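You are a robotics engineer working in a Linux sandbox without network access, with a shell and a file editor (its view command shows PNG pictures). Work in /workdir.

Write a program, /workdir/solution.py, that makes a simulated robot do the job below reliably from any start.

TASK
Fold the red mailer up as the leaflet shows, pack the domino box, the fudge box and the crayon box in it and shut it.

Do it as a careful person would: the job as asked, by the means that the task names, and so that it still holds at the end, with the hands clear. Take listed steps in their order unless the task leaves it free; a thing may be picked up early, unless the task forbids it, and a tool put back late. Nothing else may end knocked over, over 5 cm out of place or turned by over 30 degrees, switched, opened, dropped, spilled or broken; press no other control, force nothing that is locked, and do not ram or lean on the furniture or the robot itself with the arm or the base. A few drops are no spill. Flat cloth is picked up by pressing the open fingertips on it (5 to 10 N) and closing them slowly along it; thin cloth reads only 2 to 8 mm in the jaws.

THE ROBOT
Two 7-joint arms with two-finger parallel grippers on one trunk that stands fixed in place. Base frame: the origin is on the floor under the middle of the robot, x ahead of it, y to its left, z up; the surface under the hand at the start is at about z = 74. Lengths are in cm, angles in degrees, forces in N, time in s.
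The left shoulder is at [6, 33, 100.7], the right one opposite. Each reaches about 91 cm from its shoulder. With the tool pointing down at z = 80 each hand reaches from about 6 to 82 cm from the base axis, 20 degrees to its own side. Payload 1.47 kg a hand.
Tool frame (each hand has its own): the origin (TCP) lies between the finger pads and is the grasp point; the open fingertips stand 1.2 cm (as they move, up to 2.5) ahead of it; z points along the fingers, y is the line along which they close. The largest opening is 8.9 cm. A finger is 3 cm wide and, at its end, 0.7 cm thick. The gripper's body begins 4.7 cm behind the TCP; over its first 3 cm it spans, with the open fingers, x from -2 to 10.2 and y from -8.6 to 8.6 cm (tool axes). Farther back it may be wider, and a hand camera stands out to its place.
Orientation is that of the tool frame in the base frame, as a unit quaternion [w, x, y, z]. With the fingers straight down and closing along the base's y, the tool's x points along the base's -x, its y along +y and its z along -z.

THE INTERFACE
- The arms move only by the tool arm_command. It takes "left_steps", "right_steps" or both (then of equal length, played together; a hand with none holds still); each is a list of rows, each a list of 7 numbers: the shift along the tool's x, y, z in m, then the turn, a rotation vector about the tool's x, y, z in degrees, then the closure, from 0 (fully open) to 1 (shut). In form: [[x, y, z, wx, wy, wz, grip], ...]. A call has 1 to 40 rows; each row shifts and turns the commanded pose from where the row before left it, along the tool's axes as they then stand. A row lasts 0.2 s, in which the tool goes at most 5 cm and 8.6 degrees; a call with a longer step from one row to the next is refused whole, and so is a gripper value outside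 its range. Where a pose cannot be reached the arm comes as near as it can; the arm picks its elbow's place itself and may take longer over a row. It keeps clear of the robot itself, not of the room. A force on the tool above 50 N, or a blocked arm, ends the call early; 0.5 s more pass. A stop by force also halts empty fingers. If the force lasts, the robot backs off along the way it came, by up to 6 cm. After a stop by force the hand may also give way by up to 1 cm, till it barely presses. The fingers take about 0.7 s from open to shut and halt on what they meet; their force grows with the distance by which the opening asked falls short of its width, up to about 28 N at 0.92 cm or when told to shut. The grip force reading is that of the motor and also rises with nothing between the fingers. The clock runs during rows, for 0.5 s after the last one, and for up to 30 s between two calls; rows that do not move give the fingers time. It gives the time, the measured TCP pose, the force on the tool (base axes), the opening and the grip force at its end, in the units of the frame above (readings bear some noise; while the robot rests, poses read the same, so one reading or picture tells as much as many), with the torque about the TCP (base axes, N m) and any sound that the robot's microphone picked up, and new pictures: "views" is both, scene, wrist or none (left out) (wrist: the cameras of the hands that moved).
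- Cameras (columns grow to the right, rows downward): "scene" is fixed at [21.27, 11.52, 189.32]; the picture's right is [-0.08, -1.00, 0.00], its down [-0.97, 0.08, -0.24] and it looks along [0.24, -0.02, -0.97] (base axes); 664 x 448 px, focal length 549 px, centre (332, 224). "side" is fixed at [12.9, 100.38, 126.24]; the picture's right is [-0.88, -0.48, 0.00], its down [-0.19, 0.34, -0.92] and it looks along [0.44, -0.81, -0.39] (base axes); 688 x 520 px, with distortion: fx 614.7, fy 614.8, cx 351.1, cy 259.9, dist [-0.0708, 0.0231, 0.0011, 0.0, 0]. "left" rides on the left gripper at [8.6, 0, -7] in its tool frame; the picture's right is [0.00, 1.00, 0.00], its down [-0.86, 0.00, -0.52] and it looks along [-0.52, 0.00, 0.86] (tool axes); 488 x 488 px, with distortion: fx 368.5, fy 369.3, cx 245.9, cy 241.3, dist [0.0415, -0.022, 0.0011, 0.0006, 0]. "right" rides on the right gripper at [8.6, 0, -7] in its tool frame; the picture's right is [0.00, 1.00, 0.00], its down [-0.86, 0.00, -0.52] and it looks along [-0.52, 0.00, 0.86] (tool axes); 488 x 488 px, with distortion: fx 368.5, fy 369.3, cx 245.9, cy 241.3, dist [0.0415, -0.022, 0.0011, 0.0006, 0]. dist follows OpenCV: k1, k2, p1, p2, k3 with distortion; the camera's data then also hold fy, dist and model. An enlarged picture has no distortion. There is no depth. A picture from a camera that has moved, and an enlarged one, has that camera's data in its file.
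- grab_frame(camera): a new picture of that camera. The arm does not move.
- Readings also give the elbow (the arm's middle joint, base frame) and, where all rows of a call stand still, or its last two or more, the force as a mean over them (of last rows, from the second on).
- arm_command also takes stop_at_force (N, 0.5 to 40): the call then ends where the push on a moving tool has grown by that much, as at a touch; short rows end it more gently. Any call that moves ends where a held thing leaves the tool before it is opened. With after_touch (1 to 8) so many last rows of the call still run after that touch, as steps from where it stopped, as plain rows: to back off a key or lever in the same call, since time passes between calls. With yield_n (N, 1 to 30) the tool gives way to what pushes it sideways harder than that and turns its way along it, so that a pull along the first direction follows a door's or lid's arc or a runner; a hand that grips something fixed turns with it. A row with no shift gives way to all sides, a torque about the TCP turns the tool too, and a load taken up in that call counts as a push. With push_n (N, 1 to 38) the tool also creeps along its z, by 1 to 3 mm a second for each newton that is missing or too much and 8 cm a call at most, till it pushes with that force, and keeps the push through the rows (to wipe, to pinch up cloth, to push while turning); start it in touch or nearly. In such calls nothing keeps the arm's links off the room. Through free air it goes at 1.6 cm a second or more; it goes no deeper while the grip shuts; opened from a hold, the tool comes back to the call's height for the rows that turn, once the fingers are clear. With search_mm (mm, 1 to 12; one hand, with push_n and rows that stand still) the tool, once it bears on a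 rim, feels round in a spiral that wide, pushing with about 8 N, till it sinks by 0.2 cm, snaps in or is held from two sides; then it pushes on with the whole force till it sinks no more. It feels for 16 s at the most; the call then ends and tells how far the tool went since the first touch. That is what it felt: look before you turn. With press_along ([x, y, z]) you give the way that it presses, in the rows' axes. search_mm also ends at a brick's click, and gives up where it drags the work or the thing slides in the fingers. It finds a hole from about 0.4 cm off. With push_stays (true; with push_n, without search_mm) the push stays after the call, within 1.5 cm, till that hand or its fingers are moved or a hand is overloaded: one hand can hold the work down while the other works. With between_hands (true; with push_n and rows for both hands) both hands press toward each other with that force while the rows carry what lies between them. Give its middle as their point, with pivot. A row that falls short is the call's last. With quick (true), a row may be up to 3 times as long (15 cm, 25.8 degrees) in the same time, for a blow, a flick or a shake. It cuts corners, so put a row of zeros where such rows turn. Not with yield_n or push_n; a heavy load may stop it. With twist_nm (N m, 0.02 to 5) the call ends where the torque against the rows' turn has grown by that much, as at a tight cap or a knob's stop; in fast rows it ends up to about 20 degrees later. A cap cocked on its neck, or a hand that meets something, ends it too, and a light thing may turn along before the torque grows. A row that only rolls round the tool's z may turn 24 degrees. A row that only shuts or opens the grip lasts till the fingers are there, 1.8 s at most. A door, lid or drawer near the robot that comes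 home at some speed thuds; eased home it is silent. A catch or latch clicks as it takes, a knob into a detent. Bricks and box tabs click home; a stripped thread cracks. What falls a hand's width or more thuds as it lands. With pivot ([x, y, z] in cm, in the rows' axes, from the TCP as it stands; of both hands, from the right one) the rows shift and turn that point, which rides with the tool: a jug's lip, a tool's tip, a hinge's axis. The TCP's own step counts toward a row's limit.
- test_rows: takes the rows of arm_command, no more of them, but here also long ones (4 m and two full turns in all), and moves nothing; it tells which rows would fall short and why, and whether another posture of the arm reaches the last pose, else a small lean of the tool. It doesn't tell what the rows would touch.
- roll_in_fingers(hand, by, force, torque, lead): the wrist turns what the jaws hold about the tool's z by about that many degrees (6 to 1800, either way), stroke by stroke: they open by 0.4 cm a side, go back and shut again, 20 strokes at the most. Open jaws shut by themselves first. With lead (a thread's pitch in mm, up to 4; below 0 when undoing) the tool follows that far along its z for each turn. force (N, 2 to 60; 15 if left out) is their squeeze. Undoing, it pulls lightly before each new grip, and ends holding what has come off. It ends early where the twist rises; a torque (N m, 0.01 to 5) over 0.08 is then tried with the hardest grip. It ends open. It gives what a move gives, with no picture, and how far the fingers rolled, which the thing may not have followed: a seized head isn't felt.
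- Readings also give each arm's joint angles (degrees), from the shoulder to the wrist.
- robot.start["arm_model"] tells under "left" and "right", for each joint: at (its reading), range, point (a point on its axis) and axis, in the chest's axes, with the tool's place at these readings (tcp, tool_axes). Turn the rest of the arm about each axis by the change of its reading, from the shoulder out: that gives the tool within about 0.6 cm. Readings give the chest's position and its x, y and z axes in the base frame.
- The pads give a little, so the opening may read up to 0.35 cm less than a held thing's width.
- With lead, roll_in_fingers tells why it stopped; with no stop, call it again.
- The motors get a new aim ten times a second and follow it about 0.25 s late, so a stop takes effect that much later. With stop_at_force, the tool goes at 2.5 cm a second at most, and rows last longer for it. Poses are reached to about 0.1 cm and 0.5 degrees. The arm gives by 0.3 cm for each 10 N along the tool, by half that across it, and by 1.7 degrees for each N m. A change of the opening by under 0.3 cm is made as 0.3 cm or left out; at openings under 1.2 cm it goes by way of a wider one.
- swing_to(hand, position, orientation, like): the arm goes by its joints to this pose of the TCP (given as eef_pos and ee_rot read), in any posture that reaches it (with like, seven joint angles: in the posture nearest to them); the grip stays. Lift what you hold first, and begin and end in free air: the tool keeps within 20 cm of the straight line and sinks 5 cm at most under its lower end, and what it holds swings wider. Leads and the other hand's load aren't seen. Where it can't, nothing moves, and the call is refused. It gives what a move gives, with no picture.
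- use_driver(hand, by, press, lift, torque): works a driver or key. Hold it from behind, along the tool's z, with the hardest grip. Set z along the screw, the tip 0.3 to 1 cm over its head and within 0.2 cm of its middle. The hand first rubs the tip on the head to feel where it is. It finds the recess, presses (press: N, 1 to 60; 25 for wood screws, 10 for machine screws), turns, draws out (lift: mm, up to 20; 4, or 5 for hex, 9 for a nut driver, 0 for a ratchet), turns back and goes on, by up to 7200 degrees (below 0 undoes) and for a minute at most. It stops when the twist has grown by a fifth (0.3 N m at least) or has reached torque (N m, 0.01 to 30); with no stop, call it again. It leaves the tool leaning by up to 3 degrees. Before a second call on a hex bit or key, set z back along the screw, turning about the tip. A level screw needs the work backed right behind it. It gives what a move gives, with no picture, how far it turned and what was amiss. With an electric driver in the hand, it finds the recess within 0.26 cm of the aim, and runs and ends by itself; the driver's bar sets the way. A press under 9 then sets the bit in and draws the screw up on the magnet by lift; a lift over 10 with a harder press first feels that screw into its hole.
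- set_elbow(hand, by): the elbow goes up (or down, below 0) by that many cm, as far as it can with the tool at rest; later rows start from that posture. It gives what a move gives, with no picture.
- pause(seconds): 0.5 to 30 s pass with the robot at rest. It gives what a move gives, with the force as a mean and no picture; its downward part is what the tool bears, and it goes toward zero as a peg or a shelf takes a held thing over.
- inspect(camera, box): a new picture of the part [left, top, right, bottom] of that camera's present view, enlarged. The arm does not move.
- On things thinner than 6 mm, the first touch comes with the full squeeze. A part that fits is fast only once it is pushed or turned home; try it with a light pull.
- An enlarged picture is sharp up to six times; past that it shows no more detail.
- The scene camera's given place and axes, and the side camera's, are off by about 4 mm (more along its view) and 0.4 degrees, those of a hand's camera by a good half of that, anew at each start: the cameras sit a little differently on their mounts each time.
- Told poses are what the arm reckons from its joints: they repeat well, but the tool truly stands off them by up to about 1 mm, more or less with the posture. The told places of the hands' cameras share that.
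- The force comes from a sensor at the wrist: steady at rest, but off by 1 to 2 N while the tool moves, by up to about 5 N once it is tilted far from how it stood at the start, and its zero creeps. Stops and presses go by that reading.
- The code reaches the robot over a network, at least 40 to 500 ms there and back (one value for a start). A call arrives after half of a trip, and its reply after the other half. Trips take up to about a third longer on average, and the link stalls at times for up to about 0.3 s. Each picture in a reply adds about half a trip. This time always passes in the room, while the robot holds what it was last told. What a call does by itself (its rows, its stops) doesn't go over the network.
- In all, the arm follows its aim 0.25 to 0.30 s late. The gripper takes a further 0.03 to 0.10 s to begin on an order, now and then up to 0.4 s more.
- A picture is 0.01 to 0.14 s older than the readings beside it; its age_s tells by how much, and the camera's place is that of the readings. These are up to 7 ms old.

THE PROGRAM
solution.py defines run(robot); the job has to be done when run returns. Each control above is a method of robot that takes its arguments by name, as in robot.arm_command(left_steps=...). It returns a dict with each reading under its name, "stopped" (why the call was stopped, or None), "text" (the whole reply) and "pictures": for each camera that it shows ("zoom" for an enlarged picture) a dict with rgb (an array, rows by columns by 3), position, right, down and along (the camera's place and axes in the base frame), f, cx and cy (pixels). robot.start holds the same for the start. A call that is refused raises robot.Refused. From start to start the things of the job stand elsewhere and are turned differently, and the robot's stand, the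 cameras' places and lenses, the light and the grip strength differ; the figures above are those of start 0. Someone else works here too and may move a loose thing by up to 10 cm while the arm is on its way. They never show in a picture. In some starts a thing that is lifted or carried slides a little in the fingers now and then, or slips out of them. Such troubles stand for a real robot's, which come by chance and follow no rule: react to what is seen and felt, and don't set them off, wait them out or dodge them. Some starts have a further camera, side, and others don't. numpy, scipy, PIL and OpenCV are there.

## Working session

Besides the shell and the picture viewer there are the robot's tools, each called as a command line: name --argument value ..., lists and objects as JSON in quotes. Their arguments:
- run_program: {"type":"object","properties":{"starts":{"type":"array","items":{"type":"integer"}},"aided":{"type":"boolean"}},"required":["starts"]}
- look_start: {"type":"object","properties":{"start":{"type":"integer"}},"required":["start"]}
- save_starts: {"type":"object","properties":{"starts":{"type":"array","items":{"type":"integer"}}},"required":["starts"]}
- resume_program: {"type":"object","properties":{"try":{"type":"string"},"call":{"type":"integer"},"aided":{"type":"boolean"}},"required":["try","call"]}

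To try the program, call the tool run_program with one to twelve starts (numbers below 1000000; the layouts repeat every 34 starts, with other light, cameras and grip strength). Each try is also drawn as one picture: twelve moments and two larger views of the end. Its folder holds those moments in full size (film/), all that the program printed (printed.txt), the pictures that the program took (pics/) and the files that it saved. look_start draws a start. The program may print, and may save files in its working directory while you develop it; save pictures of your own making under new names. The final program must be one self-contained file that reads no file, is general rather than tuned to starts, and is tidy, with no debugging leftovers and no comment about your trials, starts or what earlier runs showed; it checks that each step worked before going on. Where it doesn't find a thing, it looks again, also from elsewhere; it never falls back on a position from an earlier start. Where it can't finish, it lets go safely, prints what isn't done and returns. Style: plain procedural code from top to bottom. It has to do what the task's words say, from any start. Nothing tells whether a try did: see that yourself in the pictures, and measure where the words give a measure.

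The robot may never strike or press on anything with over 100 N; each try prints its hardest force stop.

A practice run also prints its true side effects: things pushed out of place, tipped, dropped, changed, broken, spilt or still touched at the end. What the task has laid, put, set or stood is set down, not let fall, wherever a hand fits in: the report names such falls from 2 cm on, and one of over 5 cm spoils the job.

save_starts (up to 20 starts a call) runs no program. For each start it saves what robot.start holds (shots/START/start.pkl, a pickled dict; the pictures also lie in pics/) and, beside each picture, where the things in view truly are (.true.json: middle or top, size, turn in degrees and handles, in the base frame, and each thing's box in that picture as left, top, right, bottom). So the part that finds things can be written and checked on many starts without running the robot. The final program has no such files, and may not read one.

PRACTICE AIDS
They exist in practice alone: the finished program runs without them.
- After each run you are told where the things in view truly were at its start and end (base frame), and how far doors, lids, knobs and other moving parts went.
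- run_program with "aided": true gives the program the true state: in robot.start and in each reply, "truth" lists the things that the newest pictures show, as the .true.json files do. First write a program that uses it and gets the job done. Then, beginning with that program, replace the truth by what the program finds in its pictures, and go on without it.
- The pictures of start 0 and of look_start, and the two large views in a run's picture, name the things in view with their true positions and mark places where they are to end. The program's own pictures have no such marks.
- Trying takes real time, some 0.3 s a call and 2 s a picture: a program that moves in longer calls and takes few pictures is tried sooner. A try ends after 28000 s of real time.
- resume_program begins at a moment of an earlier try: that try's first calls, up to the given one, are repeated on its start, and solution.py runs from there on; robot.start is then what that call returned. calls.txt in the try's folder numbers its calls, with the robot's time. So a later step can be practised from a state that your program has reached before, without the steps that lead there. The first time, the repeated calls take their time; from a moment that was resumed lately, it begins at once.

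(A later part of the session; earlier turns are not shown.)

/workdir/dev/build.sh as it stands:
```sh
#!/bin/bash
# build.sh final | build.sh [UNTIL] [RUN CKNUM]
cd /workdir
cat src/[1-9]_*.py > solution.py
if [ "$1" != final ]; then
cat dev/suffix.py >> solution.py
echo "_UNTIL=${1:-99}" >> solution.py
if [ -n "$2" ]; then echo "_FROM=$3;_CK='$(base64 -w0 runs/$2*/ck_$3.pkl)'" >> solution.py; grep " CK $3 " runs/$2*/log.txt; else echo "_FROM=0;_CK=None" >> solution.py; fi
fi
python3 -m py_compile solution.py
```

resume_program --try "081_start1068" --call 208 --aided true

```text
start 1068: the program ran to its end; ended at 566 s after 72 calls; force stops 0; side effects: mailer front is still touched; mailer left front ear is still touched; mailer left back ear is still touched; picture: runs/096_start1068/film.png
truly, at the start (base frame, cm): red mailer middle [56.9, 15.1, 74.1], turned -86.0 degrees; domino box middle [53.3, -19.6, 74.8], turned -50.0 degrees; red mailer inside top [57.3, 15.1, 74.3], turned -86.0 degrees; fudge box middle [69.5, 33.0, 74.8], turned 17.0 degrees; crayon box middle [77.7, -13.9, 74.8], turned 155.0 degrees; red mailer right inner wall middle [58.3, -4.8, 74.1], turned to 0.0 degrees (shut 90.0, open 0.0); red mailer right wall top middle [58.0, -0.9, 74.1], turned to 0.0 degrees (shut 90.0, open 0.0); red mailer right front ear middle [49.0, 4.2, 74.1], turned to -0.0 degrees (shut 90.0, open 0.0); red mailer right outer wall middle [57.7, 3.1, 74.1], turned to -0.0 degrees (shut 90.0, open 0.0); red mailer left front ear middle [47.6, 24.7, 74.1], turned to -0.0 degrees (shut 90.0, open 0.0); red mailer front wall middle [48.2, 14.5, 74.1], turned to 0.0 degrees (shut 90.0, open 0.0); red mailer right back ear middle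 [66.2, 5.4, 74.1], turned to 0.0 degrees (shut 90.0, open 0.0); red mailer left outer wall middle [56.1, 27.0, 74.1], turned to -0.0 degrees (shut 90.0, open 0.0); red mailer left wall top middle [55.8, 31.0, 74.1], turned to 0.0 degrees (shut 90.0, open 0.0); red mailer left inner wall middle [55.5, 34.9, 74.1], turned to 0.0 degrees (shut 90.0, open 0.0); red mailer right lid wing middle [74.9, 6.4, 74.1], turned to 0.0 degrees (shut 90.0, open 0.0)
truly, at the end (base frame, cm): red mailer middle [49.2, -0.3, 74.1], turned -87.0 degrees; domino box middle [53.0, -38.5, 74.8], turned 90.0 degrees; red mailer inside top [49.5, -0.3, 74.3], turned -87.0 degrees; fudge box middle [49.7, 43.5, 74.8], turned 0.0 degrees; crayon box middle [63.4, -40.0, 74.8], turned -90.0 degrees; red mailer left front ear middle [46.0, 7.6, 77.6], turned to 89.5 degrees (shut 90.0, open 0.0); red mailer left back ear middle [51.7, 7.9, 77.7], turned to 89.7 degrees (shut 90.0, open 0.0); red mailer right wall top middle [49.5, -8.2, 81.4], turned to 92.0 degrees (shut 90.0, open 0.0); red mailer right lid wing middle [55.0, -9.9, 86.3], turned to 0.2 degrees (shut 90.0, open 0.0); red mailer left outer wall middle [48.6, 11.7, 74.2], turned to 0.2 degrees (shut 90.0, open 0.0); red mailer right inner wall middle [49.5, -7.9, 77.9], turned to 87.4 degrees (shut 90.0, open 0.0); red mailer right outer wall middle [49.6, -8.6, 77.8], turned to 89.9 degrees (shut 90.0, open 0.0); red mailer right front ear middle [46.7, -8.4, 77.6], turned to 89.7 degrees (shut 90.0, open 0.0); red mailer front wall middle [44.1, -0.5, 77.8], turned to 91.1 degrees (shut 90.0, open 0.0); red mailer right back ear middle [52.5, -8.1, 77.7], turned to 89.5 degrees (shut 90.0, open 0.0); red mailer left wall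 top middle [48.4, 15.7, 74.2], turned to 0.1 degrees (shut 90.0, open 0.0)
truly, parts that move: red mailer right inner wall turns from 90 (shut) to 0 (open) degrees: 0 at the start, 0 to 110.4 on the way, 87.4 at the end; red mailer right wall top turns from 90 (shut) to 0 (open) degrees: 0 at the start, 0 to 99 on the way, 92 at the end; red mailer right front ear turns from 90 (shut) to 0 (open) degrees: -0 at the start, -0 to 90.5 on the way, 89.7 at the end; red mailer right outer wall turns from 90 (shut) to 0 (open) degrees: -0 at the start, -0 to 90.3 on the way, 89.9 at the end; red mailer left front ear turns from 90 (shut) to 0 (open) degrees: -0 at the start, -0 to 90.1 on the way, 89.5 at the end; red mailer front wall turns from 90 (shut) to 0 (open) degrees: 0 at the start, 0 to 91.1 on the way, 91.1 at the end; red mailer right back ear turns from 90 (shut) to 0 (open) degrees: 0 at the start, 0 to 90 on the way, 89.5 at the end; red mailer left outer wall turns from 90 (shut) to 0 (open) degrees: -0 at the start, -0 to 0.5 on the way, 0.2 at the end
```

```bash
cd /workdir && cat runs/096*/printed.txt; grep -v " fit " runs/096*/log.txt | sed 's/ J\[[^]]*\]//; s/ [a-z_]*:[0-9]*>/ /; s/M\[[^]]*\] -*[01] t0//' | grep -E "[A-Za-z][0-9]+ *$|LEAST|FAIL|stopped|CK|click" | cut -c1-130
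```

```text
145 attempt:1403  |l[7.8 0.5 2.8] g0.3 F[ 1 -3 12]  F78 B86 lbe89 rO16
148 LEAST ('front', 'back') 77.90377272229046 {'red mailer front wall': 78, 'red mailer back wall': 86}
149 attempt:1403  |l[7.8 0.5 2.8] g3.0 F[1 0 2]  B65 lbe84
150 grip_left_ea:1079  |r[20. -3. 18.] g6.0 F[0 0 0]  F76
153 right_hand_t:1042  |r[ 2.3 -5.4  4.9] g1.5 F[0 0 0] M[-0.1  0.9] 3 t0 F74 B63
154 pinch:367  |r[ 2.2 -5.5  5.1] g0.3 F[ 0 -3  3]  F88
157 let_go:380  |l[ 8.1 -4.4  9.8] g1.8 F[1 0 0]  B61
163 grip_left_ea:1088  |l[7.9 0.5 3.5] g4.5 F[1 0 2]  stopped in row 6 (left hand): the force on the tool changed by as much as wa
169 grip_left_ea:1093  |r[ 3.5 11.4 19.3] g0.0 F[0 1 0]  B77
170 pinch:367  |l[7.9 0.6 3.2] g0.4 F[0 0 6]  lbe87
175 LEAST ('front', 'back') 77.65566336752478 {'red mailer front wall': 88, 'red mailer back wall': 77}
176 grip_left_ea:1102  |l[7.9 0.4 3.4] g4.5 F[0 0 2]  B65 lbe84
177 grip_left_ea:1079  |r[20.  -3.  17.9] g6.0 F[ 0  0 -1] F86 B64
179 right_hand_t:1041  |r[ 2.1 -6.5  4.9] g6.0 F[0 0 0]  F78 B62
180 right_hand_t:1042  |r[ 2.2 -5.3  4.9] g1.5 F[0 0 0]  F76
181 pinch:367  |r[ 2.3 -5.3  5. ] g0.3 F[-1  1  0]  F88 B60
189 grip_left_ea:1088  |l[8.  0.3 3.8] g6.0 F[1 0 1]   stopped in row 4 (left hand): the force on the tool changed by as much as w
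195 grip_left_ea:1093  |r[ 3.5  7.6 20.1] g0.0 F[0 1 0]  B86
196 pinch:367  |l[7.9 0.6 3.3] g0.3 F[ 0 -1  8]  lbe89
201 LEAST ('front', 'back') 87.51819493325256 {'red mailer front wall': 88, 'red mailer back wall': 86}
203 close_side:1149  |r[11.9  0.3 12.8] g4.5 F[0 1 0]  lbe90 rO85 rT8 rI5
204 close_side:1150  |r[6.8 0.3 8. ] g5.4 F[ 0 -1  2]  F90 rbe90 rO90 rT81 rI11
205 close_side:1153  |r[7.  0.8 2.6] g3.8 F[-1 -1  1]  rT99 rI55
206 close_side:1157  |r[6.9 0.8 1.7] g3.8 F[-1  1  1]  rI58
208 close_side:1159  |r[7.4 0.8 2.7] g2.7 F[-3  0  0]  B88 rI65
209 close_side:1161  |r[7.8 1.  2.9] g1.0 F[3 2 4]  rT70 rI110
210 close_side:1164  |r[8.  0.8 2.7] g1.3 F[0 0 0]  rT81 rI99 heard: click
215 close_side:1175  |r[7.5 0.1 7.9] g0.0 F[ 1 -1  9]  rT92 rI88
216 CK 5 t 565.6
```

```bash
cd /workdir; for f in runs/0{58,59,61,64,65,66,79,82,94}_*/log.txt; do awk '/== raise_back/,/CK 3/' $f | grep -v " fit " | grep -o " B[0-9]*" | tr -d '\n'; echo -n " | "; awk '/== raise_back/,/CK 3/' $f | grep -m1 " fit " | sed 's/.*fit \[[^]]* \([-0-9.]\+\) *\] len.*/\1/' | tr -d '\n'; echo -n ";"; done | fold -w 200
```

```text
 B29 B22 B19 B65 | 23.2; B29 B23 B21 B65 | 20.6; B28 B22 B19 B66 | 20.8; B28 B22 B19 B66 | 21.7; B28 B22 B21 B19 B66 | 23.3; B29 B22 B68 | 21.9; B28 B22 B20 B65 | 21.8; B28 B22 B19 B66 | 20.9; B28 B22
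 B19 B65 | 21.9; B28 B22 B20 B65 | 22.5; B28 B22 | 25.3; B28 B22 B19 B66 | 20.9; | ; B28 B22 B20 B19 B65 | 22.8; B28 B22 B19 B66 | 23.2; B28 B22 B19 B66 | 22.6; B28 B22 B19 B65 | 19.9; B29 B22 B21 B65
 | 20.; B28 B21 B18 B65 | 22.1; B29 B23 B65 | 25.1; B29 B23 B21 B20 B65 | 23.2; B28 B22 B19 B65 | 22.9; B28 B22 B19 B65 | 22.7; B29 B22 B66 | 22.1; B30 B23 B21 B19 B66 | 22.8; B28 B22 B20 B65 | 19.8; 
| ; B28 B22 B19 B66 | 17.3; B29 B22 B19 B65 | 23.6; B28 B22 B20 B19 B65 | 21.6; B29 B22 B21 B66 | 24.3; B29 B22 B21 B19 B65 | 21.5; B28 B22 B20 B19 B66 | 20.3; B28 B22 B19 B65 | 17.7; B29 B22 B19 B65 
| 21.1; B29 B22 B21 B19 B65 | 21.2; B28 B22 B20 B66 | 20.6; B29 B22 B19 B65 | 23.2; B28 B22 B20 B65 | 17.4; B28 B22 B19 B66 | 20.6; B27 B22 B19 B66 | 22.; B27 B22 B20 B66 | 23.1; B28 B22 B20 B65 | 21.
6; B28 B22 B18 B66 | 22.; B29 B22 B21 B19 B65 | 23.; B28 B22 B19 B66 | 20.4; B27 B22 B20 B66 | 23.2; B27 B22 B19 B66 | 21.9; B28 B22 B21 B19 B65 | 23.3; B28 B22 B20 B65 | 21.2; B30 B22 B21 B19 B65 | 2
2.8;
```

```bash
cd /workdir && dev/build.sh final && cp solution.py bak/solution097.py && cp -r src bak/src097 && diff bak/solution081.py solution.py; awk 'length>100' solution.py; ls runs | grep -E "^0(74|81)_" | sed 's/.*start//' | awk '{printf "%d ", $1%34}'
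```

```text
49a50
> FLAP_LENGTH = 15.3  # a side flap with its tab
958a960,965
> def least_fold(hand, *creases):
>     """The smallest angle of these creases, checked with a hand's camera if that sees them."""
>     seen = fit_mailer(hand_picture(hand), job.place, *creases)
>     return min((seen.folds if seen else job.folds)[name] for name in creases)
> 
> 
1071c1078
<         astride = with_jaws(pose(8, 0.6, 3.2, pitch=-32, roll=180, gap=3), gap)
---
>         astride = with_jaws(pose(8, 0.6, 3.7, pitch=-38, roll=180, gap=3), gap)
1092c1099
<         if job.folds["back"] > 73:
---
>         if least_fold(RIGHT, "front", "back") > 82:
1095c1102,1104
<     raise RuntimeError("the back wall doesn't stay upright")
---
>         set_jaws(LEFT, gap)
>         job.folds["back"] = 65
>     raise RuntimeError("the front and back walls don't stay upright")
1100c1109
<     holder = -hand
---
>     holder, flap = -hand, f"{SIDE[hand]} outer"
1108,1112c1117,1125
<     hold_down(hand, pose(13.5, -2.2, 0, lean=60), 0.3)
<     move(holder, *arc, *arc[:4:-1], step=1.5)
<     move(hand, shifted(aimed(hand), z=1.5), pose(28, -2.2, 8, lean=60))
<     move(holder, *arc[4::-1], rest)
<     job.folds[f"{SIDE[hand]} outer"] = 17
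---
>     job.folds[flap] = 17
>     for enough in (13, 12, 8):
>         hold_down(hand, pose(13.5, -2.2, 0, lean=60), 0.3)
>         move(holder, *arc, *arc[:4:-1], step=1.5)
>         move(hand, shifted(aimed(hand), z=1.5), pose(28, -2.2, 8, lean=60))
>         move(holder, *arc[4::-1], rest)
>         if least_fold(hand, flap) > enough:
>             return
>     raise RuntimeError(f"the {SIDE[hand]} flap stays flat")
1117,1118c1130,1131
<     def steep(x, z, gap, y=0.3, roll=180):
<         return pose(x, y, z, pitch=-14, roll=roll, gap=gap)
---
>     def steep(x, z, gap, y=0.3):
>         return pose(x, y, z, pitch=-14, roll=180, gap=gap)
1120,1121c1133,1136
<     def beside_flap(angle):
<         roll, gap = np.interp(angle, (30, 75), (150, 180)), np.interp(angle, (30, 75), (0, 4.5))
---
>     def under_flap(angle):
>         """The hand leans with the flap, for a push end-on would buckle it."""
>         share = np.clip((angle - 25) / 40, 0, 1)
>         lean, roll, gap = 32 - 32 * share, 90 + 90 * share, 4.5 * share
1123,1124c1138,1140
<         z = max(2.2, 15 * sin(angle) - 2.35)
<         return steep(HALF_WIDTH + 15 * cos(angle) + half, z, gap, roll=roll)
---
>         x = HALF_WIDTH + FLAP_LENGTH * cos(angle) + half * cos(lean) - 2.5 * sin(lean)
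>         z = FLAP_LENGTH * sin(angle) - half * sin(lean) - 2.5 * cos(lean)
>         return changed(steep(x, max(z, 1.3), gap), lean=lean, roll=roll)
1132,1133c1148,1149
<     travel(hand, changed(beside_flap(0), x=27, z=10), changed(beside_flap(0), x=27))
<     move(hand, *map(beside_flap, range(15, 91, 5)))
---
>     travel(hand, changed(under_flap(0), x=26, z=10), changed(under_flap(0), x=26))
>     move(hand, *map(under_flap, range(15, 91, 5)))
1 2 3 4 5 9 10 11 12 13 17 18 7 8 13 14 15 21 22 24 26 27 29 33 
```

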